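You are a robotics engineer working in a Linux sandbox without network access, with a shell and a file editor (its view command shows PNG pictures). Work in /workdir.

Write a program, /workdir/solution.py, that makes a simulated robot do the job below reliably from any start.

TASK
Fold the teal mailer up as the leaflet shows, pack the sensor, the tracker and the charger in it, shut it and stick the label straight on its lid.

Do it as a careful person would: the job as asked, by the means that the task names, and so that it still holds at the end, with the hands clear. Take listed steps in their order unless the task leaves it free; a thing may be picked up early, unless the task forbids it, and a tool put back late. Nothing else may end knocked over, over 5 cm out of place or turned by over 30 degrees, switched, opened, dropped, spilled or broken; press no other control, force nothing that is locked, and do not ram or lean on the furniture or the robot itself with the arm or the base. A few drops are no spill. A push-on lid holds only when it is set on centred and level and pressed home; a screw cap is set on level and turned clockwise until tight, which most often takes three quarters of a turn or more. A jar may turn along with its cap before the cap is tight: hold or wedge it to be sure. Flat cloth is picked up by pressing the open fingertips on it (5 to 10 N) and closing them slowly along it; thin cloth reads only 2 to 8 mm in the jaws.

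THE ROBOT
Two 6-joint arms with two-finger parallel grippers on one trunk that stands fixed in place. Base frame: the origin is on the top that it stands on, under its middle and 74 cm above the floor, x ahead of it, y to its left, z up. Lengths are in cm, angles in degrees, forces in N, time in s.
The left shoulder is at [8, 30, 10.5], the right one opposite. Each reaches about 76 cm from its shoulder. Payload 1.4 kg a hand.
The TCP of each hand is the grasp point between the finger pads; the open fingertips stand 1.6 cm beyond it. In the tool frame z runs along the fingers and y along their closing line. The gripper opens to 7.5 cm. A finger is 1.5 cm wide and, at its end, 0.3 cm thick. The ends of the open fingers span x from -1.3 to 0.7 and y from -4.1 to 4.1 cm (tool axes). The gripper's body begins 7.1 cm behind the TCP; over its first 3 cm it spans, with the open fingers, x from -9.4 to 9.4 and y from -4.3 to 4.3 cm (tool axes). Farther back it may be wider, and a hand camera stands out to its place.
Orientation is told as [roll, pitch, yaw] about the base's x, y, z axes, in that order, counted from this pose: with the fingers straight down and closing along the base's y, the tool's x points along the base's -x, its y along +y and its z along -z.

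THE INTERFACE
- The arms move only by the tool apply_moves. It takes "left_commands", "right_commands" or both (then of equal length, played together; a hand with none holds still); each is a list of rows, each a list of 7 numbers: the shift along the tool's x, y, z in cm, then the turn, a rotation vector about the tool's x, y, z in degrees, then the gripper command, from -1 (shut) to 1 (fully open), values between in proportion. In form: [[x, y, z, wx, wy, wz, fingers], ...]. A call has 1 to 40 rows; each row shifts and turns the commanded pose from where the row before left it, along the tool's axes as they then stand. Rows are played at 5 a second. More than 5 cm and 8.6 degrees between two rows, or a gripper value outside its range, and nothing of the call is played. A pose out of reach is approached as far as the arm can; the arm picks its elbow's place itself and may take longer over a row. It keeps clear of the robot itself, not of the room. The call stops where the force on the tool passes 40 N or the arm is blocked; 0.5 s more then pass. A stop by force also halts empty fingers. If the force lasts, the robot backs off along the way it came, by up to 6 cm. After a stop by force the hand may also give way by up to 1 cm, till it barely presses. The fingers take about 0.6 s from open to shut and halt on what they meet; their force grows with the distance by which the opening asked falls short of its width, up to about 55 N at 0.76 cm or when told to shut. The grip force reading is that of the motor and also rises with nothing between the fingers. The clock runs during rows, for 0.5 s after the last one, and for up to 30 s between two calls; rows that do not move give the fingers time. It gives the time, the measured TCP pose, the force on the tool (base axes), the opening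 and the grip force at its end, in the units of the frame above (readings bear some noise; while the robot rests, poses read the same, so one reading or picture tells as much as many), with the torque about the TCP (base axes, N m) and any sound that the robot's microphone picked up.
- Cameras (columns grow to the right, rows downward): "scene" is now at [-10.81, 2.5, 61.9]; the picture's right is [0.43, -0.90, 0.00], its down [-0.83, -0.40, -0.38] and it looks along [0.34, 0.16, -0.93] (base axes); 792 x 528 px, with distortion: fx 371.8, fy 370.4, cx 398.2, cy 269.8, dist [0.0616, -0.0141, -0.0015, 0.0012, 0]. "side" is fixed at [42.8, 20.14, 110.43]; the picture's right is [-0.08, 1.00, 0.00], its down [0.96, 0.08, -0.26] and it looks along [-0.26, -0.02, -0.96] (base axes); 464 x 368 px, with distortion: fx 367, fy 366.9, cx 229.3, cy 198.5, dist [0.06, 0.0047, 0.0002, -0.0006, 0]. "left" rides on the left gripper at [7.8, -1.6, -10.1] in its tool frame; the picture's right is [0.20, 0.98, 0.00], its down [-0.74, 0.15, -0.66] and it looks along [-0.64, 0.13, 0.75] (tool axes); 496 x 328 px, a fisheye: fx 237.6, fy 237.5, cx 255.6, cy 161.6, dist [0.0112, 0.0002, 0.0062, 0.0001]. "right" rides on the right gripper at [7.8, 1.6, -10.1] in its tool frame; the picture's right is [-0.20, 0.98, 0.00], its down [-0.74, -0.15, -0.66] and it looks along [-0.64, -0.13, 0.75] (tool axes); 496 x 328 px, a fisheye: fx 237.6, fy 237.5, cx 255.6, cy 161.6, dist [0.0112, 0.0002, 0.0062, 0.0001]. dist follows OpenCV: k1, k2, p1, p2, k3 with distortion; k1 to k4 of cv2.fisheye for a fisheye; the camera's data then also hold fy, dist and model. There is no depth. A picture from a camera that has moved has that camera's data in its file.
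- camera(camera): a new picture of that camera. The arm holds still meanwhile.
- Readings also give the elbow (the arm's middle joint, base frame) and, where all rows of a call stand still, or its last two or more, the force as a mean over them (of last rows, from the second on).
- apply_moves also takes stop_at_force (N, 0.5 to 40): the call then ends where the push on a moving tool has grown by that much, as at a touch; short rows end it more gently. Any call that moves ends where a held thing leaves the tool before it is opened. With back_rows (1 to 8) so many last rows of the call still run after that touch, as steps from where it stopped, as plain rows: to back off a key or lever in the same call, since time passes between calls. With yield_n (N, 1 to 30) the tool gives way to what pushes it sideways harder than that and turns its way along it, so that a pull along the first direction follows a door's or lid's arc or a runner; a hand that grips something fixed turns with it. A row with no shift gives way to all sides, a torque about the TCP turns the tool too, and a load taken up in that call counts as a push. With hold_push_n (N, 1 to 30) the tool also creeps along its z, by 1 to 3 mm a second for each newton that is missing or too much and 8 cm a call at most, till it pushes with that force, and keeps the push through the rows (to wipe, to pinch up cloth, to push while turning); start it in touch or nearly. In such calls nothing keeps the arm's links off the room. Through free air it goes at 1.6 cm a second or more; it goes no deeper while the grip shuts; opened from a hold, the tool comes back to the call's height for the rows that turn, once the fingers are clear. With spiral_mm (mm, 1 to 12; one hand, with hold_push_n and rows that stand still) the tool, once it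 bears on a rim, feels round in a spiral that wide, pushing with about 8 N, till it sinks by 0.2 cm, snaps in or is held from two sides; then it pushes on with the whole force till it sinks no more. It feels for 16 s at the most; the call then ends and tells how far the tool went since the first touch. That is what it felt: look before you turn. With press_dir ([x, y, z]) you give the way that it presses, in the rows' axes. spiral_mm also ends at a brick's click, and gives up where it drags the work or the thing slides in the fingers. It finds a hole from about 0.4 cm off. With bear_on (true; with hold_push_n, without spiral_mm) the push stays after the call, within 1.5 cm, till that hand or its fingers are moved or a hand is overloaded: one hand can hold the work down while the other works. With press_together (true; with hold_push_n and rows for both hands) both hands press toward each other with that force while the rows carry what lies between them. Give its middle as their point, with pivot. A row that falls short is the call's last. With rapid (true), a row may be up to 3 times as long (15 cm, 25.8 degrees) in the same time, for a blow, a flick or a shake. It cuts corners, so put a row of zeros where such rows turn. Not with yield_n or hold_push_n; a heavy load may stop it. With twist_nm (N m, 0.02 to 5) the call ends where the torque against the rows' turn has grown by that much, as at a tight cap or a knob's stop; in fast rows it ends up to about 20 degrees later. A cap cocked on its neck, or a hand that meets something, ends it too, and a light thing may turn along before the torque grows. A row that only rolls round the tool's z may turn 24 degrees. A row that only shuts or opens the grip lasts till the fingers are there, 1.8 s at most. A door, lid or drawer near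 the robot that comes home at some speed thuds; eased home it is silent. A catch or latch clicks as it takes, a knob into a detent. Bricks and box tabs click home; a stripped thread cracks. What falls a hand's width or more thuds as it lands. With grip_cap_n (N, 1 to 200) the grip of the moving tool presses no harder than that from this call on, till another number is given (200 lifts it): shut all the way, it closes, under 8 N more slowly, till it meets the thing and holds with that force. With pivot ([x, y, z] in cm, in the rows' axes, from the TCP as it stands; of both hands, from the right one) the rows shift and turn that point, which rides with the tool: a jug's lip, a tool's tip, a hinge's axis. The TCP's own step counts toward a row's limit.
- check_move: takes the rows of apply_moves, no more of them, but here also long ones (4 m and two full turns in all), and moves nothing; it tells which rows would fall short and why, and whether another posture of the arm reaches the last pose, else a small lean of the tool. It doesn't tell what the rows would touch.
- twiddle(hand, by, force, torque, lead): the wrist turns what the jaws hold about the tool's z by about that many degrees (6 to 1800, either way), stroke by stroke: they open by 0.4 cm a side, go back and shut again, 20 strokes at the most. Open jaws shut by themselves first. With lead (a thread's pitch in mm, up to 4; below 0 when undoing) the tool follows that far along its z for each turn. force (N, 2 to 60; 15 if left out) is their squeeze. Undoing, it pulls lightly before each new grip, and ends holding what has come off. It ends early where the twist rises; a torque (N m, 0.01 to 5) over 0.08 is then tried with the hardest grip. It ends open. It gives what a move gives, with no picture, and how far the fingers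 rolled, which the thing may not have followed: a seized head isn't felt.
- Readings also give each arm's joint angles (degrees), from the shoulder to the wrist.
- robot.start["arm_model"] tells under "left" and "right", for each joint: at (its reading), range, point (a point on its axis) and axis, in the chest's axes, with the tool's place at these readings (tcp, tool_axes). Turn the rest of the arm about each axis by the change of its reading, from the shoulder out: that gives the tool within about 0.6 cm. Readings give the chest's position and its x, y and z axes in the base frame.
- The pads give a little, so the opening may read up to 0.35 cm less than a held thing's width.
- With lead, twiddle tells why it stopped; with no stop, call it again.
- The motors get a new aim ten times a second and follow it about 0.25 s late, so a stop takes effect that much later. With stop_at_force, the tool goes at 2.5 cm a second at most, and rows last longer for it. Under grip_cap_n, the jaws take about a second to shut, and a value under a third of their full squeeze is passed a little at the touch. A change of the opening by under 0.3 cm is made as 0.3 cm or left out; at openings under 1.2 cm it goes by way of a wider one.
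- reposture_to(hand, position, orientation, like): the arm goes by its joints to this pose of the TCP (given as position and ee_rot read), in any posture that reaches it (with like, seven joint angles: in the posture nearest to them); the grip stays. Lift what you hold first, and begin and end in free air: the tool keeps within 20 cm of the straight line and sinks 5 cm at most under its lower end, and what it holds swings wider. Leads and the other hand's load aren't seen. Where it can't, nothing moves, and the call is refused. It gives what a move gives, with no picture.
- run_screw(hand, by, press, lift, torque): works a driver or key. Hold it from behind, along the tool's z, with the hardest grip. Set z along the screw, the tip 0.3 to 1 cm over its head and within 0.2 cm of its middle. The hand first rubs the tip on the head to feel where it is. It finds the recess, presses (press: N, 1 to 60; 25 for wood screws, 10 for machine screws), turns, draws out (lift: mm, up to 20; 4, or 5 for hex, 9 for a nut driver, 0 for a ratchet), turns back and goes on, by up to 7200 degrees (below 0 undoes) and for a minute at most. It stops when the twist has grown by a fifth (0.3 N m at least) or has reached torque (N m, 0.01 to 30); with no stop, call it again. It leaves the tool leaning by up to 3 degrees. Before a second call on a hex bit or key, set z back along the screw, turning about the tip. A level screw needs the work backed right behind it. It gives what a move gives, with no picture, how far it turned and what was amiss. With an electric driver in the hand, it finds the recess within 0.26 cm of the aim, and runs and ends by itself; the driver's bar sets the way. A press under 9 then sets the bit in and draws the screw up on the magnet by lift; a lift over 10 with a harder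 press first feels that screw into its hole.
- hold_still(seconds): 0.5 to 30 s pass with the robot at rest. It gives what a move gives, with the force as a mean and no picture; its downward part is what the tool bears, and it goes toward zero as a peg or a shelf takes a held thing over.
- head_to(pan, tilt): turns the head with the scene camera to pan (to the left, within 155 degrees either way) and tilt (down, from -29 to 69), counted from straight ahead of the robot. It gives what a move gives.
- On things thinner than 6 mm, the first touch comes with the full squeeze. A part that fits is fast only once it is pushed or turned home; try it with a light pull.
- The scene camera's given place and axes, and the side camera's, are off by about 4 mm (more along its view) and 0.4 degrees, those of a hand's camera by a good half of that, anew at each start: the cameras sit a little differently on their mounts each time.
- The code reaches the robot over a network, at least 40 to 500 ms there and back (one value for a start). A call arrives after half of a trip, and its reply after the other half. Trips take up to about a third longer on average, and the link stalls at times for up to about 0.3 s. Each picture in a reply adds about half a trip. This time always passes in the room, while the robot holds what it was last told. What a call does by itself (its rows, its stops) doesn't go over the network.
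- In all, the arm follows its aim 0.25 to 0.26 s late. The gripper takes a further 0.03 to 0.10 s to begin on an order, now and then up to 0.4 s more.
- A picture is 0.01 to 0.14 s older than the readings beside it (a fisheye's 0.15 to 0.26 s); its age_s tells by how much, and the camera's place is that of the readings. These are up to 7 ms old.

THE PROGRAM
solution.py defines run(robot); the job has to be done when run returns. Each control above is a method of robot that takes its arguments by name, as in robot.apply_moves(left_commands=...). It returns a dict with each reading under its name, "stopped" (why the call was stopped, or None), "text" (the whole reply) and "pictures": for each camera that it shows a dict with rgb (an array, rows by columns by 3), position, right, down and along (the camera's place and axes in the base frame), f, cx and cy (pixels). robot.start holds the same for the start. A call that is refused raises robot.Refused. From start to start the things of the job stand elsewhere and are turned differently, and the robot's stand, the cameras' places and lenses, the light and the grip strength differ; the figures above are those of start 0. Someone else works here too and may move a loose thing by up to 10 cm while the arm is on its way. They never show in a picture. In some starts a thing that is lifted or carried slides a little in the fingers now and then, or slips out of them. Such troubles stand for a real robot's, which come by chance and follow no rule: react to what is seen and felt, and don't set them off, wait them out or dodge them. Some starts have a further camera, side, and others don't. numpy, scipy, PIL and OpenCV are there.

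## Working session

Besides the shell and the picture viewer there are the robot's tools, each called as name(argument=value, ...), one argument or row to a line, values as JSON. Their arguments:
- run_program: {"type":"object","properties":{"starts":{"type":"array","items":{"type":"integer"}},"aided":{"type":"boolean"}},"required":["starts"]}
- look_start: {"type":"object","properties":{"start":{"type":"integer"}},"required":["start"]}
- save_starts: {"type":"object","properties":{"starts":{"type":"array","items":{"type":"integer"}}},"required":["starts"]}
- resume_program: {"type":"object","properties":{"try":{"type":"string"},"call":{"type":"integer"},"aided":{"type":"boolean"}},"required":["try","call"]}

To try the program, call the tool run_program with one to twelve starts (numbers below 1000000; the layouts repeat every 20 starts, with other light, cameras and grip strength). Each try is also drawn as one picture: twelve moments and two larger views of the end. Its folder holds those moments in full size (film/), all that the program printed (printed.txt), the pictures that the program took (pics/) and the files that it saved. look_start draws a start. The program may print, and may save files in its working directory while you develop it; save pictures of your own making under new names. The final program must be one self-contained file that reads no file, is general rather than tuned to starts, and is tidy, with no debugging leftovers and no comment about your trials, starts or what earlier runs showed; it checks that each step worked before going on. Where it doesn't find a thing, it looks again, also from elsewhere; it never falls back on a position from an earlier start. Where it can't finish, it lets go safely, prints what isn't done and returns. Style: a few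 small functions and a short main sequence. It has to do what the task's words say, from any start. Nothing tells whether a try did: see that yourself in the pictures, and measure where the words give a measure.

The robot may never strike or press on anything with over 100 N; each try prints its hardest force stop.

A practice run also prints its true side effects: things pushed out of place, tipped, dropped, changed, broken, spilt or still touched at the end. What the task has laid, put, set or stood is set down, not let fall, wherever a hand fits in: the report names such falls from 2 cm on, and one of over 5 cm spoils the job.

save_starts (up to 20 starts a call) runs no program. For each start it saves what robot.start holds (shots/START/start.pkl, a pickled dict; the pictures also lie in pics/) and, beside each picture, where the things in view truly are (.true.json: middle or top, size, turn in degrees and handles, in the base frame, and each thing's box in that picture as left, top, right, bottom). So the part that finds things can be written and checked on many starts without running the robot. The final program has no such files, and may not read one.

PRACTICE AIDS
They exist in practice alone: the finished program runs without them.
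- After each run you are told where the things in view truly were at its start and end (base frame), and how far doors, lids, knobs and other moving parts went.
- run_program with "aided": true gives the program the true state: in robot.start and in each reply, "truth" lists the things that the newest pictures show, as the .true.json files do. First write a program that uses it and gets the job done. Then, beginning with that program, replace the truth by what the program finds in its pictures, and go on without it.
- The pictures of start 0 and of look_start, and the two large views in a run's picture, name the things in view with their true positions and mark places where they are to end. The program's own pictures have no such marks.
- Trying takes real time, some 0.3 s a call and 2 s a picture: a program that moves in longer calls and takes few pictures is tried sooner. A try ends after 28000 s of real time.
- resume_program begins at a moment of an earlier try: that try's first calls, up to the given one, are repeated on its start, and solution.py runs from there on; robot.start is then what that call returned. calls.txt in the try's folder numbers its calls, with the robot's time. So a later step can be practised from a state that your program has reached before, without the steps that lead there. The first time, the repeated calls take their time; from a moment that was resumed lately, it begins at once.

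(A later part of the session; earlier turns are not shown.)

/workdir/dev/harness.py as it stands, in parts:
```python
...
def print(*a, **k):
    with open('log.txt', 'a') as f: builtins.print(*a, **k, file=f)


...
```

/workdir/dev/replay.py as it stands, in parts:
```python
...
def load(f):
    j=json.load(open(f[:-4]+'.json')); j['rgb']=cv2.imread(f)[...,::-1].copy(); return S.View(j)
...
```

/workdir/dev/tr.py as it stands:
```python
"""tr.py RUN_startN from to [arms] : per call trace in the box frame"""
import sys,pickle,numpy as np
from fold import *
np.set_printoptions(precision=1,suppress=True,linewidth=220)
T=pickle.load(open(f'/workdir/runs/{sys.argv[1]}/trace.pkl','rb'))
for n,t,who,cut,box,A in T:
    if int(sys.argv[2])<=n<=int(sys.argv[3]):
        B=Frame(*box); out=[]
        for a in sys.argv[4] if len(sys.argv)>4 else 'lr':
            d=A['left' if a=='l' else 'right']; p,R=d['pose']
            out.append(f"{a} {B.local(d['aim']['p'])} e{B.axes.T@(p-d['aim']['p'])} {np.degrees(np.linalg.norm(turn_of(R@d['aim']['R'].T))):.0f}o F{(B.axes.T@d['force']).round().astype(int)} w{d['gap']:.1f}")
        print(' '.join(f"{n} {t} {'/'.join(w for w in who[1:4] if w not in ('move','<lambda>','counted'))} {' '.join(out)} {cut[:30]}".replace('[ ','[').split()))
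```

```bash
cd /workdir; sed -n '/^== 3\.2/,$p' runs/050_start54/log.txt | cut -c1-240 | tail -70
```

```text
== 3.2 an ear does not stay in call 199 t 510.1 cpu 53
  l 202 516.0 [0.3] [31.1 -0.1 -1.4] err [-0.1 -0.5 -0.4]
     ! 221 543.5 stopped: stopped in row 4 (left hand): the held thing left the tool; the commanded pose is now the 
     ! 223 546.2 stopped: stopped in row 3 (left hand): the held thing left the tool; the commanded pose is now the 
    224 548.8 l aim [-0.   9.5  1.1] is [-0.1  9.8  2.1] rot 1 F [ 4. -0. 29.] w 0.86
    T 225  box [31.5  0.3 -3. ] z 0.2 tilt 0 front 91 back 87 outer+ 90 top+ 70 inner+ 110 fe+ 90 be+ 90 fe- 93 be- 94
    229 556.8 l aim [-0.   9.5  2.7] is [-0.2  9.7  3.2] rot 1 F [ 3.  1. 24.] w 0.9
    T 230  box [31.5  0.3 -3. ] z 0.2 tilt 0 front 91 back 87 outer+ 90 top+ 80 inner+ 101 fe+ 90 be+ 90 fe- 93 be- 94
    234 564.6 l aim [-0.   9.5  0.9] is [-0.4  9.8  1.9] rot 1 F [ 3.  1. 28.] w 0.9
    T 235  box [31.5  0.3 -3. ] z 0.2 tilt 0 front 91 back 88 outer+ 90 top+ 80 inner+ 100 fe+ 90 be+ 90 fe- 93 be- 94
    239 572.9 l aim [-0.   9.5  2.7] is [-0.4  9.7  0.8] rot 2 F [ 1.  1. 10.] w 0.86
    T 240  box [31.5  0.3 -2. ] z 0.2 tilt 0 front 90 back 88 outer+ 90 top+ 82 inner+ 98 fe+ 90 be+ 90 fe- 93 be- 94
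    244 580.9 l aim [-0.   9.5  1.1] is [-0.2  9.7  1.6] rot 1 F [ 1.  1. 25.] w 0.9
    T 245  box [31.4  0.4 -2. ] z 0.2 tilt 0 front 90 back 88 outer+ 90 top+ 82 inner+ 98 fe+ 90 be+ 90 fe- 93 be- 94
    249 588.8 l aim [-0.   9.5  1.9] is [-0.3  9.8  2.6] rot 1 F [ 3.  0. 26.] w 0.9
    T 250  box [31.4  0.4 -2. ] z 0.2 tilt 0 front 90 back 88 outer+ 90 top+ 82 inner+ 98 fe+ 90 be+ 90 fe- 93 be- 94
     ! 254 594.9 stopped: stopped in row 4 (left hand): the held thing left the tool; the commanded pose is now the 
    255 597.2 l aim [-0.   9.5  2.9] is [-0.3  9.8  3.9] rot 1 F [ 2.  1. 27.] w 0.9
    T 256  box [31.3  0.4 -2. ] z 0.2 tilt 0 front 90 back 88 outer+ 90 top+ 82 inner+ 98 fe+ 90 be+ 90 fe- 93 be- 94
    260 604.6 l aim [-0.   9.5  2.9] is [-0.4  9.8  0.8] rot 2 F [-0.  1.  9.] w 0.96
    T 261  box [31.3  0.4 -2. ] z 0.2 tilt 0 front 90 back 88 outer+ 90 top+ 84 inner+ 96 fe+ 90 be+ 90 fe- 93 be- 94
  L 267 616.0 [0.9] [31.2  0.1 -1.6] err [-0.2 -0.3  0.4] front 91/90? fe+ 98/90 fe- 98/93? back 88/88? lid -46/-46? be+ 93/90 be- 90/94? outer+ 91/90 top+ 87/84 inner+ 91/96
  AGAIN 2 a side wall has not locked
  l 269 621.8 [1.2] [31.2  0.  -1.6] err [-0.2 -0.4  0.4]
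     ! 277 634.0 stopped: stopped in row 3 (left hand): the held thing left the tool; the commanded pose is now the 
    278 636.5 l aim [-0.   9.5  1.5] is [0.1 9.8 2.4] rot 1 F [ 2. -1. 26.] w 0.86
    T 279  box [31.4  0.4 -2. ] z 0.2 tilt 0 front 90 back 88 outer+ 90 top+ 83 inner+ 97 fe+ 90 be+ 90 fe- 93 be- 94
    283 644.5 l aim [-0.   9.5  3.1] is [-0.1  9.6  2.4] rot 1 F [ 1.  0. 16.] w 0.96
    T 284  box [31.4  0.4 -2. ] z 0.2 tilt 0 front 90 back 88 outer+ 90 top+ 88 inner+ 92 fe+ 90 be+ 90 fe- 93 be- 94
    288 652.2 l aim [-0.   9.5  1.3] is [-0.3  9.7  2.1] rot 1 F [ 4. -1. 27.] w 0.9
    T 289  box [31.4  0.4 -2. ] z 0.2 tilt 0 front 90 back 88 outer+ 90 top+ 87 inner+ 93 fe+ 90 be+ 90 fe- 93 be- 94
    293 660.0 l aim [-0.   9.5  3.1] is [-0.5  9.6  1. ] rot 2 F [-1.  1.  8.] w 0.96
    T 294  box [31.4  0.4 -2. ] z 0.2 tilt 0 front 90 back 88 outer+ 90 top+ 86 inner+ 95 fe+ 90 be+ 90 fe- 93 be- 94
     ! 295 661.5 stopped: stopped in row 1 (left hand): the held thing left the tool; the commanded pose is now the 
    299 669.4 l aim [-0.   9.5  1.5] is [-0.   9.9  1.9] rot 1 F [ 1. -1. 25.] w 0.9
    T 300  box [31.4  0.4 -2. ] z 0.2 tilt 0 front 90 back 88 outer+ 90 top+ 85 inner+ 96 fe+ 90 be+ 90 fe- 93 be- 94
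    304 677.9 l aim [-0.   9.5  2.3] is [-0.1  9.8  2.8] rot 1 F [ 3. -0. 26.] w 0.9
    T 305  box [31.4  0.4 -2. ] z 0.2 tilt 0 front 90 back 88 outer+ 90 top+ 84 inner+ 97 fe+ 90 be+ 90 fe- 93 be- 94
     ! 309 684.5 stopped: stopped in row 4 (left hand): the held thing left the tool; the commanded pose is now the 
    310 686.8 l aim [-0.   9.5  3.3] is [0.  9.7 4. ] rot 1 F [ 3. -0. 26.] w 0.9
    T 311  box [31.4  0.4 -1. ] z 0.2 tilt 0 front 90 back 88 outer+ 90 top+ 84 inner+ 97 fe+ 90 be+ 90 fe- 93 be- 94
    315 694.3 l aim [-0.   9.5  3.3] is [-0.3  9.7  1. ] rot 2 F [ 1. -0.  9.] w 0.99
    T 316  box [31.5  0.4 -2. ] z 0.2 tilt 0 front 90 back 88 outer+ 90 top+ 85 inner+ 95 fe+ 90 be+ 90 fe- 93 be- 94
  L 322 705.2 [1.2] [31.3  0.1 -1.4] err [-0.2 -0.3  0.6] front 91/90? fe+ 97/90 fe- 99/93? back 89/88? lid -46/-46? be+ 92/90 be- 90/94? outer+ 91/90 top+ 88/84 inner+ 91/95
  AGAIN 3 a side wall has not locked
  l 324 711.7 [1.3] [31.3  0.1 -1.3] err [-0.2 -0.3  0.7]
    332 725.8 l aim [-0.   9.5  1.6] is [0.2 9.9 0.7] rot 1 F [-2.  0. 16.] w 0.93
    T 333  box [31.5  0.5 -2. ] z 0.2 tilt 0 front 89 back 88 outer+ 90 top+ 85 inner+ 95 fe+ 90 be+ 90 fe- 93 be- 94
    337 734.3 l aim [-0.   9.5  3.2] is [-0.2  9.8  3.5] rot 1 F [ 3. -0. 25.] w 0.9
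    T 338  box [31.5  0.5 -1. ] z 0.2 tilt 0 front 89 back 88 outer+ 90 top+ 84 inner+ 96 fe+ 90 be+ 90 fe- 93 be- 94
    342 742.2 l aim [-0.   9.5  1.4] is [-0.   9.8  0.7] rot 1 F [ 0. -0. 18.] w 0.93
    T 343  box [31.5  0.5 -1. ] z 0.2 tilt 0 front 89 back 88 outer+ 90 top+ 86 inner+ 95 fe+ 90 be+ 90 fe- 93 be- 94
    347 751.4 l aim [-0.   9.5  3.2] is [0.  9.8 1.1] rot 2 F [ 1. -1.  9.] w 0.96
    T 348  box [31.5  0.5 -1. ] z 0.2 tilt 0 front 89 back 88 outer+ 90 top+ 87 inner+ 94 fe+ 90 be+ 90 fe- 93 be- 94
     ! 349 753.1 stopped: stopped in row 3 (left hand): the held thing left the tool; the commanded pose is now the 
    353 760.3 l aim [-0.   9.5  1.6] is [-0.2  9.8  2. ] rot 1 F [ 3.  1. 25.] w 0.9
    T 354  box [31.5  0.5 -1. ] z 0.2 tilt 0 front 89 back 88 outer+ 90 top+ 86 inner+ 95 fe+ 90 be+ 90 fe- 93 be- 94
    358 768.1 l aim [-0.   9.5  2.4] is [-0.2  9.8  3.2] rot 1 F [ 3.  1. 26.] w 0.9
    T 359  box [31.5  0.5 -1. ] z 0.2 tilt 0 front 89 back 88 outer+ 90 top+ 85 inner+ 96 fe+ 90 be+ 90 fe- 93 be- 94
     ! 363 774.2 stopped: stopped in row 3 (left hand): the held thing left the tool; the commanded pose is now the 
    364 776.7 l aim [-0.   9.5  3.4] is [-0.1  9.8  4.2] rot 1 F [ 5. -0. 26.] w 0.9
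    T 365  box [31.5  0.5 -1. ] z 0.2 tilt 0 front 89 back 88 outer+ 90 top+ 84 inner+ 96 fe+ 90 be+ 90 fe- 93 be- 94
    369 789.0 l aim [-0.   9.5  3.4] is [-0.4  9.8  0.9] rot 2 F [ 0. -0.  8.] w 0.99
    T 370  box [31.5  0.5 -1. ] z 0.2 tilt 0 front 89 back 89 outer+ 90 top+ 85 inner+ 96 fe+ 90 be+ 90 fe- 93 be- 94
  L 376 800.3 [1.3] [31.4  0.2 -1.1] err [-0.1 -0.3 -0.1] front 91/88? fe+ 97/90 fe- 98/93? back 89/89? lid -46/-46? be+ 92/90 be- 90/94? outer+ 91/90 top+ 88/84 inner+ 92/95
STUCK Stuck('a side wall has not locked') 376
```

```bash
cd /workdir; sed -n '/^== 2\.2/,$p' runs/050_start55/log.txt | cut -c1-240 | tail -70
```

```text
     ! 246 636.9 stops so far: 1, the hardest at 40 N
     ! 247 638.3 stops so far: 1, the hardest at 40 N
     ! 248 639.5 stops so far: 1, the hardest at 40 N
     ! 249 640.8 stops so far: 1, the hardest at 40 N
     ! 250 641.9 stops so far: 1, the hardest at 40 N
     ! 251 643.1 stops so far: 1, the hardest at 40 N
     ! 252 644.3 stops so far: 1, the hardest at 40 N
     ! 253 645.8 stopped: stopped in row 4 (right hand): the force on the tool passed its limit at 40 N (the reading stops so far: 2, the hardest at 40 N
Starting this step again: the arm was held up (stopped in row 4 (right hand): the force on the tool passed its limit at 40 N (the readings are from after the stop); the commanded pose is now the measured one).
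     ! 254 653.2 stops so far: 2, the hardest at 40 N
     ! 255 656.5 stops so far: 2, the hardest at 40 N
     ! 256 661.2 stops so far: 2, the hardest at 40 N
  L 257 661.2 [3.0, 2.6, 2.7, 2.6] [31.1 -0.6 -4.7] err [-0.2 -0.   0.3] front 92/91? fe+ 104/89? fe- 97/94 back 91/82? lid -56/-46? be+ 87/75 be- 90/93? outer+ 33/24 top+ 88/60 inner+ 96/36
  AGAIN 3 a side wall has not locked
     ! 258 670.9 stops so far: 2, the hardest at 40 N
     ! 259 672.1 stops so far: 2, the hardest at 40 N
  l 260 672.1 [3.2, 3.2, 3.1, 3.1] [31.1 -0.6 -4.6] err [-0.2 -0.   0.4]
     ! 261 676.5 stops so far: 2, the hardest at 40 N
     ! 262 677.8 stops so far: 2, the hardest at 40 N
     ! 263 679.0 stops so far: 2, the hardest at 40 N
     ! 264 680.3 stops so far: 2, the hardest at 40 N
     ! 265 681.5 stops so far: 2, the hardest at 40 N
     ! 266 682.7 stops so far: 2, the hardest at 40 N
     ! 267 684.1 stops so far: 2, the hardest at 40 N
     ! 268 687.3 stops so far: 2, the hardest at 40 N
    268 687.3 l aim [0.  9.5 1.3] is [0.3 9.3 0.6] rot 0 F [-0.  0. 17.] w 0.82
    T 269  box [31.3 -0.5 -5. ] z 0.2 tilt 0 front 86 back 82 outer+ 15 top+ 104 inner+ 78 fe+ 94 be+ 93 fe- 94 be- 93
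     ! 270 689.3 stops so far: 2, the hardest at 40 N
     ! 271 690.5 stops so far: 2, the hardest at 40 N
     ! 272 692.5 stops so far: 2, the hardest at 40 N
     ! 273 696.1 stops so far: 2, the hardest at 40 N
    273 696.1 l aim [0.  9.5 2.9] is [-0.5  9.7  0.6] rot 2 F [ 2. -2. 11.] w 0.85
    T 274  box [31.3 -0.5 -5. ] z 0.2 tilt 0 front 86 back 82 outer+ 13 top+ 106 inner+ 77 fe+ 93 be+ 93 fe- 94 be- 93
     ! 275 698.0 stops so far: 2, the hardest at 40 N
     ! 276 700.2 stops so far: 2, the hardest at 40 N
     ! 277 701.9 stops so far: 2, the hardest at 40 N
     ! 278 705.3 stops so far: 2, the hardest at 40 N
    278 705.3 l aim [0.  9.5 1.1] is [-0.3  9.5  0.5] rot 1 F [-1. -1. 18.] w 0.75
    T 279  box [31.3 -0.5 -5. ] z 0.2 tilt 0 front 86 back 82 outer+ 5 top+ 111 inner+ 72 fe+ 94 be+ 92 fe- 94 be- 93
     ! 280 707.3 stops so far: 2, the hardest at 40 N
     ! 281 709.5 stops so far: 2, the hardest at 40 N
     ! 282 711.5 stops so far: 2, the hardest at 40 N
     ! 283 714.9 stops so far: 2, the hardest at 40 N
    283 714.9 l aim [0.  9.5 2.9] is [-0.4  9.6  0.7] rot 2 F [ 0. -0. 11.] w 0.85
    T 284  box [31.3 -0.5 -5. ] z 0.2 tilt 0 front 86 back 82 outer+ 14 top+ 109 inner+ 73 fe+ 94 be+ 93 fe- 94 be- 93
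     ! 285 716.9 stops so far: 2, the hardest at 40 N
     ! 286 718.9 stops so far: 2, the hardest at 40 N
     ! 287 720.5 stops so far: 2, the hardest at 40 N
     ! 288 723.9 stops so far: 2, the hardest at 40 N
    288 723.9 l aim [0.  9.5 1.3] is [-0.3  9.5  0.5] rot 1 F [ 0. -1. 18.] w 0.93
    T 289  box [31.3 -0.5 -5. ] z 0.2 tilt 0 front 86 back 82 outer+ 6 top+ 112 inner+ 70 fe+ 94 be+ 93 fe- 93 be- 93
     ! 290 725.9 stops so far: 2, the hardest at 40 N
     ! 291 728.1 stops so far: 2, the hardest at 40 N
     ! 292 729.9 stops so far: 2, the hardest at 40 N
     ! 293 733.2 stops so far: 2, the hardest at 40 N
    293 733.2 l aim [0.  9.5 2.1] is [-0.3  9.4  0.5] rot 2 F [-1. -1. 15.] w 0.65
    T 294  box [31.3 -0.5 -5. ] z 0.2 tilt 0 front 86 back 82 outer+ 13 top+ 112 inner+ 71 fe+ 94 be+ 93 fe- 93 be- 93
     ! 295 735.2 stops so far: 2, the hardest at 40 N
     ! 296 737.5 stops so far: 2, the hardest at 40 N
     ! 297 739.4 stops so far: 2, the hardest at 40 N
     ! 298 742.8 stops so far: 2, the hardest at 40 N
    298 742.8 l aim [0.  9.5 3.1] is [-0.5  9.7  0.7] rot 2 F [-3.  1.  9.] w 0.89
    T 299  box [31.3 -0.5 -5. ] z 0.2 tilt 0 front 86 back 82 outer+ 11 top+ 111 inner+ 71 fe+ 94 be+ 93 fe- 93 be- 93
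     ! 300 744.8 stops so far: 2, the hardest at 40 N
     ! 301 747.0 stops so far: 2, the hardest at 40 N
     ! 302 748.8 stops so far: 2, the hardest at 40 N
     ! 303 750.6 stops so far: 2, the hardest at 40 N
     ! 304 755.5 stops so far: 2, the hardest at 40 N
  L 305 755.5 [4.5, 3.4, 4.7, 3.4] [31.2 -0.6 -4.6] err [-0.1 -0.1  0.4] front 87/86? fe+ 100/95? fe- 96/93 back 91/82? lid -56/-46? be+ 90/93 be- 91/93? outer+ 16/14 top+ 89/111 inner+ 88/72
STUCK Stuck('a side wall has not locked') 305
```

```bash
cd /workdir; ls runs/050_start54 | grep -v -E 'fit_|ck_' ; grep -n -i click runs/050_start54/{log,calls,printed}.txt | cut -c1-200 | head; for s in 18 22 39 40 46 48 50 52 53 55; do echo "-- $s"; grep -A2 -i 'heard' runs/050_start$s/log.txt | grep -E 'heard|T ' | sed -E 's/box \[.*tilt [0-9.]+//; s/fe\+.*//; s/stopped in row.*heard/heard/' | cut -c1-130; done
```

```text
calls.txt
film
film.png
log.pkl
log.txt
pics
printed.txt
solution.py
trace.pkl
-- 18
     ! 234 595.4 stopped: heard: click, click
    T 236   front 90 back 87 outer+ 90 top+ 80 inner+ 100 
     ! 285 680.0 heard: click, click
    T 286   outer- 90 top- 86 inner- 94 fe- 90 be- 90
-- 22
     ! 263 645.9 heard: click, click
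    T 264   front 91 back 88 outer+ 90 top+ 86 inner+ 94 
     ! 297 702.4 stopped: heard: click, click
    T 299   outer- 90 top- 81 inner- 99 fe- 90 be- 90
-- 39
     ! 224 521.5 heard: click, click
    T 225   front 90 back 87 outer+ 90 top+ 83 inner+ 97 
     ! 259 572.7 heard: click, click
    T 260   outer- 90 top- 84 inner- 96 fe- 90 be- 90
-- 40
     ! 216 527.1 heard: click, click
    T 217   front 91 back 88 outer+ 90 top+ 85 inner+ 96 
     ! 263 604.0 heard: click, click
-- 46
     ! 247 663.6 heard: click, click stops so far: 1, the hardest at 40 N
    T 248   front 91 back 88 outer+ 90 top+ 84 inner+ 97 
     ! 297 760.1 stopped: heard: click, click stops so far: 2, the hardest at 40 N
-- 48
     ! 213 520.1 stopped: heard: click, click
    T 215   front 91 back 87 outer+ 90 top+ 83 inner+ 97 
     ! 256 589.5 heard: click, click
    T 257   outer- 90 top- 86 inner- 95 fe- 90 be- 90
-- 50
     ! 232 629.0 heard: click, click
    T 233   front 91 back 88 outer+ 90 top+ 84 inner+ 96 
     ! 267 695.0 heard: click, click
    T 268   outer- 90 top- 85 inner- 96 fe- 90 be- 90
-- 52
     ! 259 596.0 heard: click, click
    T 260   front 91 back 87 outer+ 90 top+ 81 inner+ 99 
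     ! 308 670.2 heard: click, click
    T 309   outer- 90 top- 81 inner- 100 fe- 90 be- 90
-- 53
     ! 262 648.9 stopped: heard: click, click
    T 264   front 88 back 87 outer+ 90 top+ 83 inner+ 98 
     ! 312 737.0 stopped: heard: click, click
    T 314   outer- 90 top- 86 inner- 95 fe- 90 be- 90
-- 55
```

```bash
cd /workdir; sed -n '/^== 2\.2/,$p' runs/050_start55/log.txt | grep -v -E '^ +! [0-9]+ [0-9.]+ stops so far' | cut -c1-250 | head -50
```

```text
== 2.2 the back wall does not stand call 151 t 351.4 cpu 51
grip right 0 [ 0.    0.17 -0.98] 6 6
  l 153 356.2 [3.9, 3.9, 3.9, 3.8] [  29.4   -2.8 -102.3] err [-0.2 -0.2 -0.3]
    pinch 0.21
    159 370.4  r aim [37.2 -0.   3. ] err [ 0.1 -0.   0.2] [-0. -0. -0.] F [1. 1. 4.] w 0.21
  L 162 377.0 [3.2, 3.3, 3.7, 3.3] [31.4  0.1 -1.3] err [ 0.  -0.1 -0.3] front 94/91? fe+ -45/-40 fe- -44/-40 back 91/86? lid -53/-46? be+ -35/-35 be- -45/-41?
  l 164 385.6 [2.8, 2.8, 2.7, 2.7] [31.4  0.  -1.1] err [ 0.  -0.2 -0.1]
    pinch 0.2
    169 406.5  l aim [27.2  6.5  4.2] err [-0.1  0.1 -0.1] [0. 1. 1.] F [ 3. -3.  2.] w 0.2
    T 170  box [31.3  0.3  0. ] z 0.2 tilt 0 back 90 lid -46 be+ 157 fe- -40 be- -41
    pinch 0.19
    177 442.5  l aim [35.9  6.3  4.2] err [0.  0.5 0.3] [ 0.  0. -1.] F [-5.  5. -0.] w 0.19
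    T 178  box [31.4  0.4  0. ] z 0.4 tilt 1 front 91 back 87 fe+ 156 be+ 94 fe- -40 be- -41
  L 184 467.3 [3.5, 3.4, 3.5, 3.4] [31.4  0.1 -0.9] err [ 0.  -0.3  0.1] front 93/91? fe+ 100/94 fe- -45/-40 back 91/87? lid -51/-46? be+ 91/94? be- -49/-41?
== 3.1 an ear does not stay in call 185 t 472.8 cpu 63
  l 187 477.4 [3.4, 3.4, 3.3, 3.3] [31.5  0.1 -1. ] err [ 0.1 -0.3 -0. ]
    pinch 0.2
    192 498.6  r aim [27.  -6.2  4.2] err [ 1.2  1.5 -0.7] [ 2. -3. -2.] F [ 4.  8. -1.] w 0.22
    T 193  box [31.8  0.4  0. ] z 2.2 tilt 4 front 91 back 84 lid -48 outer+ -28 top+ 11 inner+ 13 fe+ 93 be+ 94 be- 155
    pinch 0.19
    200 534.4  r aim [35.7 -6.3  4.2] err [-0.3 -0.5  0.4] [-1.  0.  1.] F [-5. -6.  0.] w 0.19
    T 201  box [31.3 -0.2 -2. ] z 0.5 tilt 2 front 92 back 84 outer+ 2 inner+ 2 fe+ 93 be+ 94 fe- 157 be- 93
  L 207 559.0 [4.5, 3.3, 3.6, 3.3] [31.3 -0.5 -2.2] err [-0.  -0.2 -0.2] front 94/92? fe+ 103/93? fe- 100/94 back 91/84? lid -57/-48? be+ 90/94 be- 90/93?
== 3.2 an ear does not stay in call 208 t 564.3 cpu 70
  l 210 569.0 [3.9, 3.9, 3.9, 3.9] [31.3 -0.5 -2.1] err [-0.  -0.2 -0.1]
     ! 227 595.5 stopped: stopped in row 3 (left hand): the held thing left the tool; the commanded pose is now the 
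     ! 229 597.6 stopped: stopped in row 1 (right hand): the force on the tool passed its limit at 40 N (the reading stops so far: 1, the hardest at 40 N
Starting this step again: the arm was held up (stopped in row 1 (right hand): the force on the tool passed its limit at 40 N (the readings are from after the stop); the commanded pose is now the measured one).
  L 233 608.2 [4.6, 3.4, 3.8, 3.4] [31.3 -0.3 -3. ] err [-0.4 -0.1  1. ] front 90/91? fe+ 107/89? fe- 96/94 back 92/81? lid -60/-48? be+ 88/89 be- 90/93? outer+ 60/51 top+ 8/51 inner+ 90/58
  AGAIN 2 a side wall has not locked
  l 235 617.9 [3.4, 3.4, 3.4, 3.4] [31.4 -0.3 -3. ] err [-0.3 -0.1  1. ]
     ! 253 645.8 stopped: stopped in row 4 (right hand): the force on the tool passed its limit at 40 N (the reading stops so far: 2, the hardest at 40 N
Starting this step again: the arm was held up (stopped in row 4 (right hand): the force on the tool passed its limit at 40 N (the readings are from after the stop); the commanded pose is now the measured one).
  L 257 661.2 [3.0, 2.6, 2.7, 2.6] [31.1 -0.6 -4.7] err [-0.2 -0.   0.3] front 92/91? fe+ 104/89? fe- 97/94 back 91/82? lid -56/-46? be+ 87/75 be- 90/93? outer+ 33/24 top+ 88/60 inner+ 96/36
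  AGAIN 3 a side wall has not locked
  l 260 672.1 [3.2, 3.2, 3.1, 3.1] [31.1 -0.6 -4.6] err [-0.2 -0.   0.4]
    268 687.3 l aim [0.  9.5 1.3] is [0.3 9.3 0.6] rot 0 F [-0.  0. 17.] w 0.82
    T 269  box [31.3 -0.5 -5. ] z 0.2 tilt 0 front 86 back 82 outer+ 15 top+ 104 inner+ 78 fe+ 94 be+ 93 fe- 94 be- 93
    273 696.1 l aim [0.  9.5 2.9] is [-0.5  9.7  0.6] rot 2 F [ 2. -2. 11.] w 0.85
    T 274  box [31.3 -0.5 -5. ] z 0.2 tilt 0 front 86 back 82 outer+ 13 top+ 106 inner+ 77 fe+ 93 be+ 93 fe- 94 be- 93
    278 705.3 l aim [0.  9.5 1.1] is [-0.3  9.5  0.5] rot 1 F [-1. -1. 18.] w 0.75
    T 279  box [31.3 -0.5 -5. ] z 0.2 tilt 0 front 86 back 82 outer+ 5 top+ 111 inner+ 72 fe+ 94 be+ 92 fe- 94 be- 93
    283 714.9 l aim [0.  9.5 2.9] is [-0.4  9.6  0.7] rot 2 F [ 0. -0. 11.] w 0.85
    T 284  box [31.3 -0.5 -5. ] z 0.2 tilt 0 front 86 back 82 outer+ 14 top+ 109 inner+ 73 fe+ 94 be+ 93 fe- 94 be- 93
    288 723.9 l aim [0.  9.5 1.3] is [-0.3  9.5  0.5] rot 1 F [ 0. -1. 18.] w 0.93
    T 289  box [31.3 -0.5 -5. ] z 0.2 tilt 0 front 86 back 82 outer+ 6 top+ 112 inner+ 70 fe+ 94 be+ 93 fe- 93 be- 93
    293 733.2 l aim [0.  9.5 2.1] is [-0.3  9.4  0.5] rot 2 F [-1. -1. 15.] w 0.65
    T 294  box [31.3 -0.5 -5. ] z 0.2 tilt 0 front 86 back 82 outer+ 13 top+ 112 inner+ 71 fe+ 94 be+ 93 fe- 93 be- 93
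    298 742.8 l aim [0.  9.5 3.1] is [-0.5  9.7  0.7] rot 2 F [-3.  1.  9.] w 0.89
    T 299  box [31.3 -0.5 -5. ] z 0.2 tilt 0 front 86 back 82 outer+ 11 top+ 111 inner+ 71 fe+ 94 be+ 93 fe- 93 be- 93
```

```bash
cd /workdir/dev; python3 tr.py 050_start55 208 233 | cut -c1-220; python3 - <<'E'
import pickle
L=pickle.load(open('/workdir/runs/050_start54/log.pkl','rb'))
for n,cam,tr,_,_ in L[-3:]:
    print(n,cam,[t['name'] for t in tr])
n,cam,tr,_,_=L[-1]
for t in tr:
    if 'inner' in t['name'] or t['name']=='teal mailer': print({k:v for k,v in t.items() if k not in('box',)})
E
sed -n 215,245p ../runs/050_start54/calls.txt | cut -c1-160
```

```text
208 564.3 checkpoint/insist/fold_ears l [0.4 34.5 13. ] e[0.1 0.1 -0.2] 0o F[-5 -1 -3] w5.0 r [ 3. -33.4 13. ] e[0. 0. -0.2] 1o F[1 1 -3] w3.5
209 569.0 travel/hover l [4.8 27. 6. ] e[-0. 0.2 -0.1] 1o F[-5 -4 -2] w0.0 r [-0.5 -4.5 10.3] e[-0.1 0.1 -0.1] 0o F[-5 -4 -2] w4.0
211 573.5 roll_side l [4.8 27. 6. ] e[0. 0.2 -0.1] 0o F[-6 -3 -1] w0.0 r [-0.5 -4.5 0.3] e[-0.6 -0.3 -0.2] 2o F[0 0 18] w4.0
212 574.7 roll_side l [4.8 26. 1. ] e[-0.5 0.3 -0.4] 2o F[0 -1 2] w0.0 r [-0.5 -4.5 0.3] e[-0.6 -0.3 -0.2] 2o F[0 0 19] w4.0
213 575.9 settle/roll_side l [4.8 26. 1. ] e[0.1 -0. -0.1] 1o F[2 1 0] w0.0 r [-0.5 -4.5 0.3] e[-0.6 -0.3 -0.2] 2o F[0 0 19] w4.0
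214 577.9 roll_side l [4.8 21. -2.2] e[0. 0.1 -0.4] 1o F[5 5 -3] w0.0 r [-0.5 -4.5 0.3] e[-0.6 -0.3 -0.2] 2o F[0 0 20] w4.0
215 579.5 guide/roll_side l [4.3 20.5 1. ] e[0.4 0.2 -0.8] 2o F[4 4 -4] w0.0 r [-0.5 -4.5 0.3] e[-0.6 -0.3 -0.2] 2o F[0 -1 20] w4.0
216 581.1 guide/roll_side l [3.2 18.9 5. ] e[0.9 0.1 -0.3] 3o F[6 5 -2] w0.0 r [-0.5 -4.5 0.3] e[-0.6 -0.3 -0.2] 2o F[0 -1 20] w4.0
217 582.6 guide/roll_side l [1.3 16.4 7.9] e[0.5 -0.2 0. ] 3o F[1 1 -2] w0.0 r [-0.5 -4.5 0.3] e[-0.6 -0.3 -0.2] 2o F[0 0 20] w4.0
218 584.4 guide/roll_side l [0.4 13.1 9.4] e[0.2 -0.1 -0.2] 1o F[1 1 -3] w0.0 r [-0.5 -4.5 0.3] e[-0.7 -0.3 -0.2] 2o F[-1 -2 20] w4.0
219 585.8 guide/roll_side l [-0.6 10.1 9.5] e[0.2 -0.4 0.2] 3o F[-5 3 -2] w0.0 r [-0.5 -4.5 0.3] e[-0.7 -0.3 -0.2] 2o F[0 -1 20] w4.0
220 587.0 guide/roll_side l [-0.9 8.8 8.4] e[0.4 -0.1 0.5] 2o F[-4 5 0] w2.0 r [-0.5 -4.5 0.3] e[-0.6 -0.2 -0.2] 2o F[0 0 19] w4.0
221 588.0 guide/roll_side l [-1. 8.4 7.5] e[0.3 0.3 0.6] 1o F[1 1 4] w5.0 r [-0.5 -4.5 0.3] e[-0.6 -0.2 -0.2] 2o F[0 -1 20] w4.0
222 589.1 guide/roll_side l [-1. 8.6 6. ] e[0.3 0.1 0.6] 1o F[0 1 6] w7.5 r [-0.5 -4.5 0.3] e[-0.6 -0.2 -0.2] 2o F[0 -2 19] w4.0
223 590.3 guide/roll_side l [-1. 8.6 4.3] e[0.2 0.1 0.6] 1o F[0 -1 4] w7.5 r [-0.5 -4.5 0.3] e[-0.6 -0.2 -0.2] 2o F[0 -1 19] w4.0
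224 591.5 guide/roll_side l [-1.2 8.5 2.7] e[0.3 -0.3 0.5] 2o F[1 1 4] w6.0 r [-0.5 -4.5 0.3] e[-0.6 -0.2 -0.2] 2o F[0 0 19] w4.0
225 592.5 guide/roll_side l [-1.3 9. 1.7] e[0.3 -0.6 0.3] 2o F[2 -3 3] w3.6 r [-0.5 -4.5 0.3] e[-0.6 -0.2 -0.2] 2o F[0 -1 20] w4.0
226 593.7 roll_side l [-1.3 9. 1.7] e[0.3 -0.5 0.2] 2o F[1 -3 3] w3.6 r [-0.5 -4.5 0.3] e[-0.6 -0.1 -0.1] 1o F[0 -3 13] w4.0
227 595.5 stroke_down/roll_side l [-0. 9.5 2.4] e[-0.4 -0.1 -0.2] 1o F[1 1 -1] w1.7 r [-0.5 -4.5 0.3] e[-0.5 -0. 0. ] 1o F[0 -2 4] w4.0 stopped in row 3 (left hand):
228 596.6 stroke_down/roll_side l [-0. 9.5 2.4] e[-0.3 -0.1 -0.2] 1o F[-7 3 -4] w1.7 r [-0.5 -4.5 0.3] e[-0.3 -0.2 -0.1] 1o F[-3 -2 9] w4.0
229 597.6 stroke_down/roll_side l [-0. 9.5 2.4] e[-0.3 0.2 -0.1] 1o F[-1 1 -1] w0.9 r [-0.5 -4.5 0.3] e[-0.3 -0.2 -0. ] 1o F[0 -1 1] w4.0 stopped in row 1 (right hand):
230 600.4 let_go/insist l [-0.3 9.7 10. ] e[0.6 -0.4 -0.2] 1o F[1 0 -3] w2.8 r [-0.8 -4.7 0.3] e[0. 0. 0.1] 0o F[0 -1 0] w4.0
231 603.6 let_go/insist l [-0.3 9.7 10. ] e[0.3 -0.2 -0.2] 1o F[0 0 -4] w2.8 r [-0.8 -5.8 10. ] e[0.2 0.1 -0.3] 0o F[0 0 -3] w6.0
232 608.2 travel/aside l [0.4 34.5 13. ] e[-0.1 -0. -0.2] 0o F[6 1 2] w2.8 r [ 3. -33.4 13. ] e[-0. -0.2 -0.1] 1o F[1 1 -4] w6.0
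365 side ['teal mailer', 'sensor', 'teal mailer inside', 'tracker', 'charger', 'label', 'teal mailer right wall top', 'teal mailer right inner wall', 'teal mailer right outer wall', 'teal mailer right back ear', 'teal mailer left back ear', 'teal mailer right front ear', 'teal mailer left front ear', 'teal mailer back wall', 'teal mailer left outer wall', 'teal mailer front wall']
370 side ['teal mailer', 'sensor', 'teal mailer inside', 'tracker', 'charger', 'label', 'teal mailer right outer wall', 'teal mailer right inner wall', 'teal mailer right back ear', 'teal mailer right front ear', 'teal mailer right wall top', 'teal mailer left back ear', 'teal mailer left front ear', 'teal mailer back wall', 'teal mailer left outer wall', 'teal mailer front wall']
376 scene ['teal mailer', 'sensor', 'teal mailer inside', 'tracker', 'charger', 'label', 'teal mailer left inner wall', 'teal mailer left wall top', 'teal mailer right lid wing', 'teal mailer right wall top', 'teal mailer left outer wall', 'teal mailer right outer wall', 'teal mailer left lid wing', 'teal mailer right front ear', 'teal mailer right back ear', 'teal mailer right inner wall']
{'name': 'teal mailer', 'centre': [31.5, 0.5, 0.2], 'size': [19.6, 11.3, 0.3], 'yaw': 89.0, 'tilt': 0, 'foot_top_z': [0.0, 0.3]}
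{'name': 'teal mailer left inner wall', 'centre': [31.1, -19.4, 0.2], 'handles': [[31.0, -21.7, 0.2]], 'moves': 'turns', 'axis': [-1.0, 0.02, 0.0], 'pivot': [31.1, -16.3, 0.2], 'now': 0.5, 'shut_open': [90.0, 0.0]}
{'name': 'teal mailer right inner wall', 'centre': [31.7, 9.7, 3.4], 'handles': [[31.7, 9.6, 1.1]], 'moves': 'turns', 'axis': [1.0, -0.02, 0.0], 'pivot': [31.7, 9.7, 6.5], 'now': 95.4, 'shut_open': [90.0, 0.0]}
215 535.7 s apply_moves
216 536.8 s apply_moves
217 537.9 s apply_moves
218 539.0 s apply_moves
219 540.1 s apply_moves
220 541.2 s apply_moves
221 543.5 s apply_moves
222 544.4 s apply_moves
223 546.2 s apply_moves
224 548.8 s apply_moves
225 549.0 s camera
226 550.5 s apply_moves
227 551.8 s apply_moves
228 553.3 s apply_moves
229 556.8 s apply_moves
230 557.0 s camera
231 558.5 s apply_moves
232 559.8 s apply_moves
233 561.1 s apply_moves
234 564.6 s apply_moves
235 564.7 s camera
236 566.3 s apply_moves
237 567.4 s apply_moves
238 568.9 s apply_moves
239 572.9 s apply_moves
240 573.1 s camera
241 574.6 s apply_moves
242 575.9 s apply_moves
243 577.4 s apply_moves
244 580.9 s apply_moves
245 581.2 s camera
```

```bash
cd /workdir/dev; python3 tr.py 050_start55 244 254 | cut -c1-200; grep -n -E 'passed its limit' ../runs/050_start{46,40}/log.txt | grep -v Starting | cut -c1-160
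```

```text
244 634.2 guide/roll_side l [0.9 13.3 9.3] e[0.2 -0.5 -0.1] 2o F[-1 0 -4] w0.0 r [-0.5 -4.5 0.3] e[-0.5 -0.4 -0.2] 2o F[0 1 19] w4.0
245 635.7 guide/roll_side l [-0.5 10.4 9.4] e[0.1 -0.5 0.1] 2o F[-5 4 -2] w0.0 r [-0.5 -4.5 0.3] e[-0.5 -0.4 -0.2] 2o F[0 0 19] w4.0
246 636.9 guide/roll_side l [-0.8 9. 8.5] e[0.2 -0.6 0.1] 2o F[-5 3 -3] w2.0 r [-0.5 -4.5 0.3] e[-0.6 -0.4 -0.2] 2o F[0 0 19] w4.0
247 638.3 guide/roll_side l [-0.8 8.9 7.8] e[0.1 -0.3 -0. ] 1o F[0 0 3] w5.0 r [-0.5 -4.5 0.3] e[-0.6 -0.4 -0.2] 2o F[0 0 18] w4.0
248 639.5 guide/roll_side l [-0.8 9.2 6.5] e[-0.1 -0.2 0.1] 1o F[1 -2 2] w7.5 r [-0.5 -4.5 0.3] e[-0.6 -0.4 -0.2] 2o F[-1 0 19] w4.0
249 640.8 guide/roll_side l [-0.7 9. 4.7] e[-0.1 0.5 0.7] 1o F[0 1 6] w7.5 r [-0.5 -4.5 0.3] e[-0.6 -0.4 -0.2] 2o F[0 0 20] w4.0
250 641.9 guide/roll_side l [-0.9 8.3 2.8] e[-0.1 2.7 1.1] 6o F[1 6 7] w6.0 r [-0.5 -4.5 0.3] e[-0.6 -0.4 -0.2] 2o F[0 1 20] w4.0
251 643.1 guide/roll_side l [-0.9 6.8 1.3] e[-0.1 5. 2.3] 9o F[-2 14 13] w3.7 r [-0.5 -4.5 0.3] e[-0.6 -0.4 -0.2] 2o F[0 0 20] w4.0
252 644.3 roll_side l [-0.9 6.8 1.3] e[-0.1 5. 2.3] 10o F[-3 14 12] w3.7 r [-0.5 -4.5 0.3] e[-0.5 -0.3 -0.1] 1o F[0 -1 13] w4.0
253 645.8 stroke_down/roll_side l [-0. 9.5 0.9] e[-1. 3. 2.7] 9o F[-1 3 6] w2.2 r [-0.5 -4.5 0.3] e[-0.6 -0.3 -0.1] 1o F[-1 1 3] w4.0 stopped in row 4 (right hand):
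254 653.2 let_go/insist l [-1. 12. 10.] e[0.3 -0.3 -0.4] 1o F[1 1 -4] w4.2 r [-1.1 -4.8 0.2] e[0. 0. 0.1] 0o F[0 0 1] w4.0
../runs/050_start46/log.txt:76:     ! 200 524.5 stopped: stopped in row 6 (left hand): the force on the tool passed its limit at 40 N (the readings stops so far
../runs/050_start46/log.txt:186:     ! 297 760.1 stopped: stopped in row 12 (right hand): the force on the tool passed its limit at 40 N (the readin heard: clic
../runs/050_start40/log.txt:146:     ! 398 906.0 stopped: stopped in row 2 (right hand): the force on the tool passed its limit at 40 N (the reading stops so fa
```

```bash
cd /workdir; ls runs/050_start55/pics | tail -22 | tr '\n' ' '; ls runs/050_start55/film; tail -12 runs/050_start55/printed.txt | cut -c1-400
```

```text
267_scene.json 267_scene.png 290_scene.json 290_scene.png 293_scene.json 293_scene.png 302_side.json 302_side.png 307_side.json 307_side.png 312_side.json 312_side.png 318_side.json 318_side.png 323_side.json 323_side.png 328_side.json 328_side.png 333_side.json 333_side.png 340_scene.json 340_scene.png 00_0s.png
01_35s.png
02_103s.png
03_143s.png
04_188s.png
05_267s.png
06_377s.png
07_431s.png
08_511s.png
09_600s.png
10_710s.png
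11_756s.png
```

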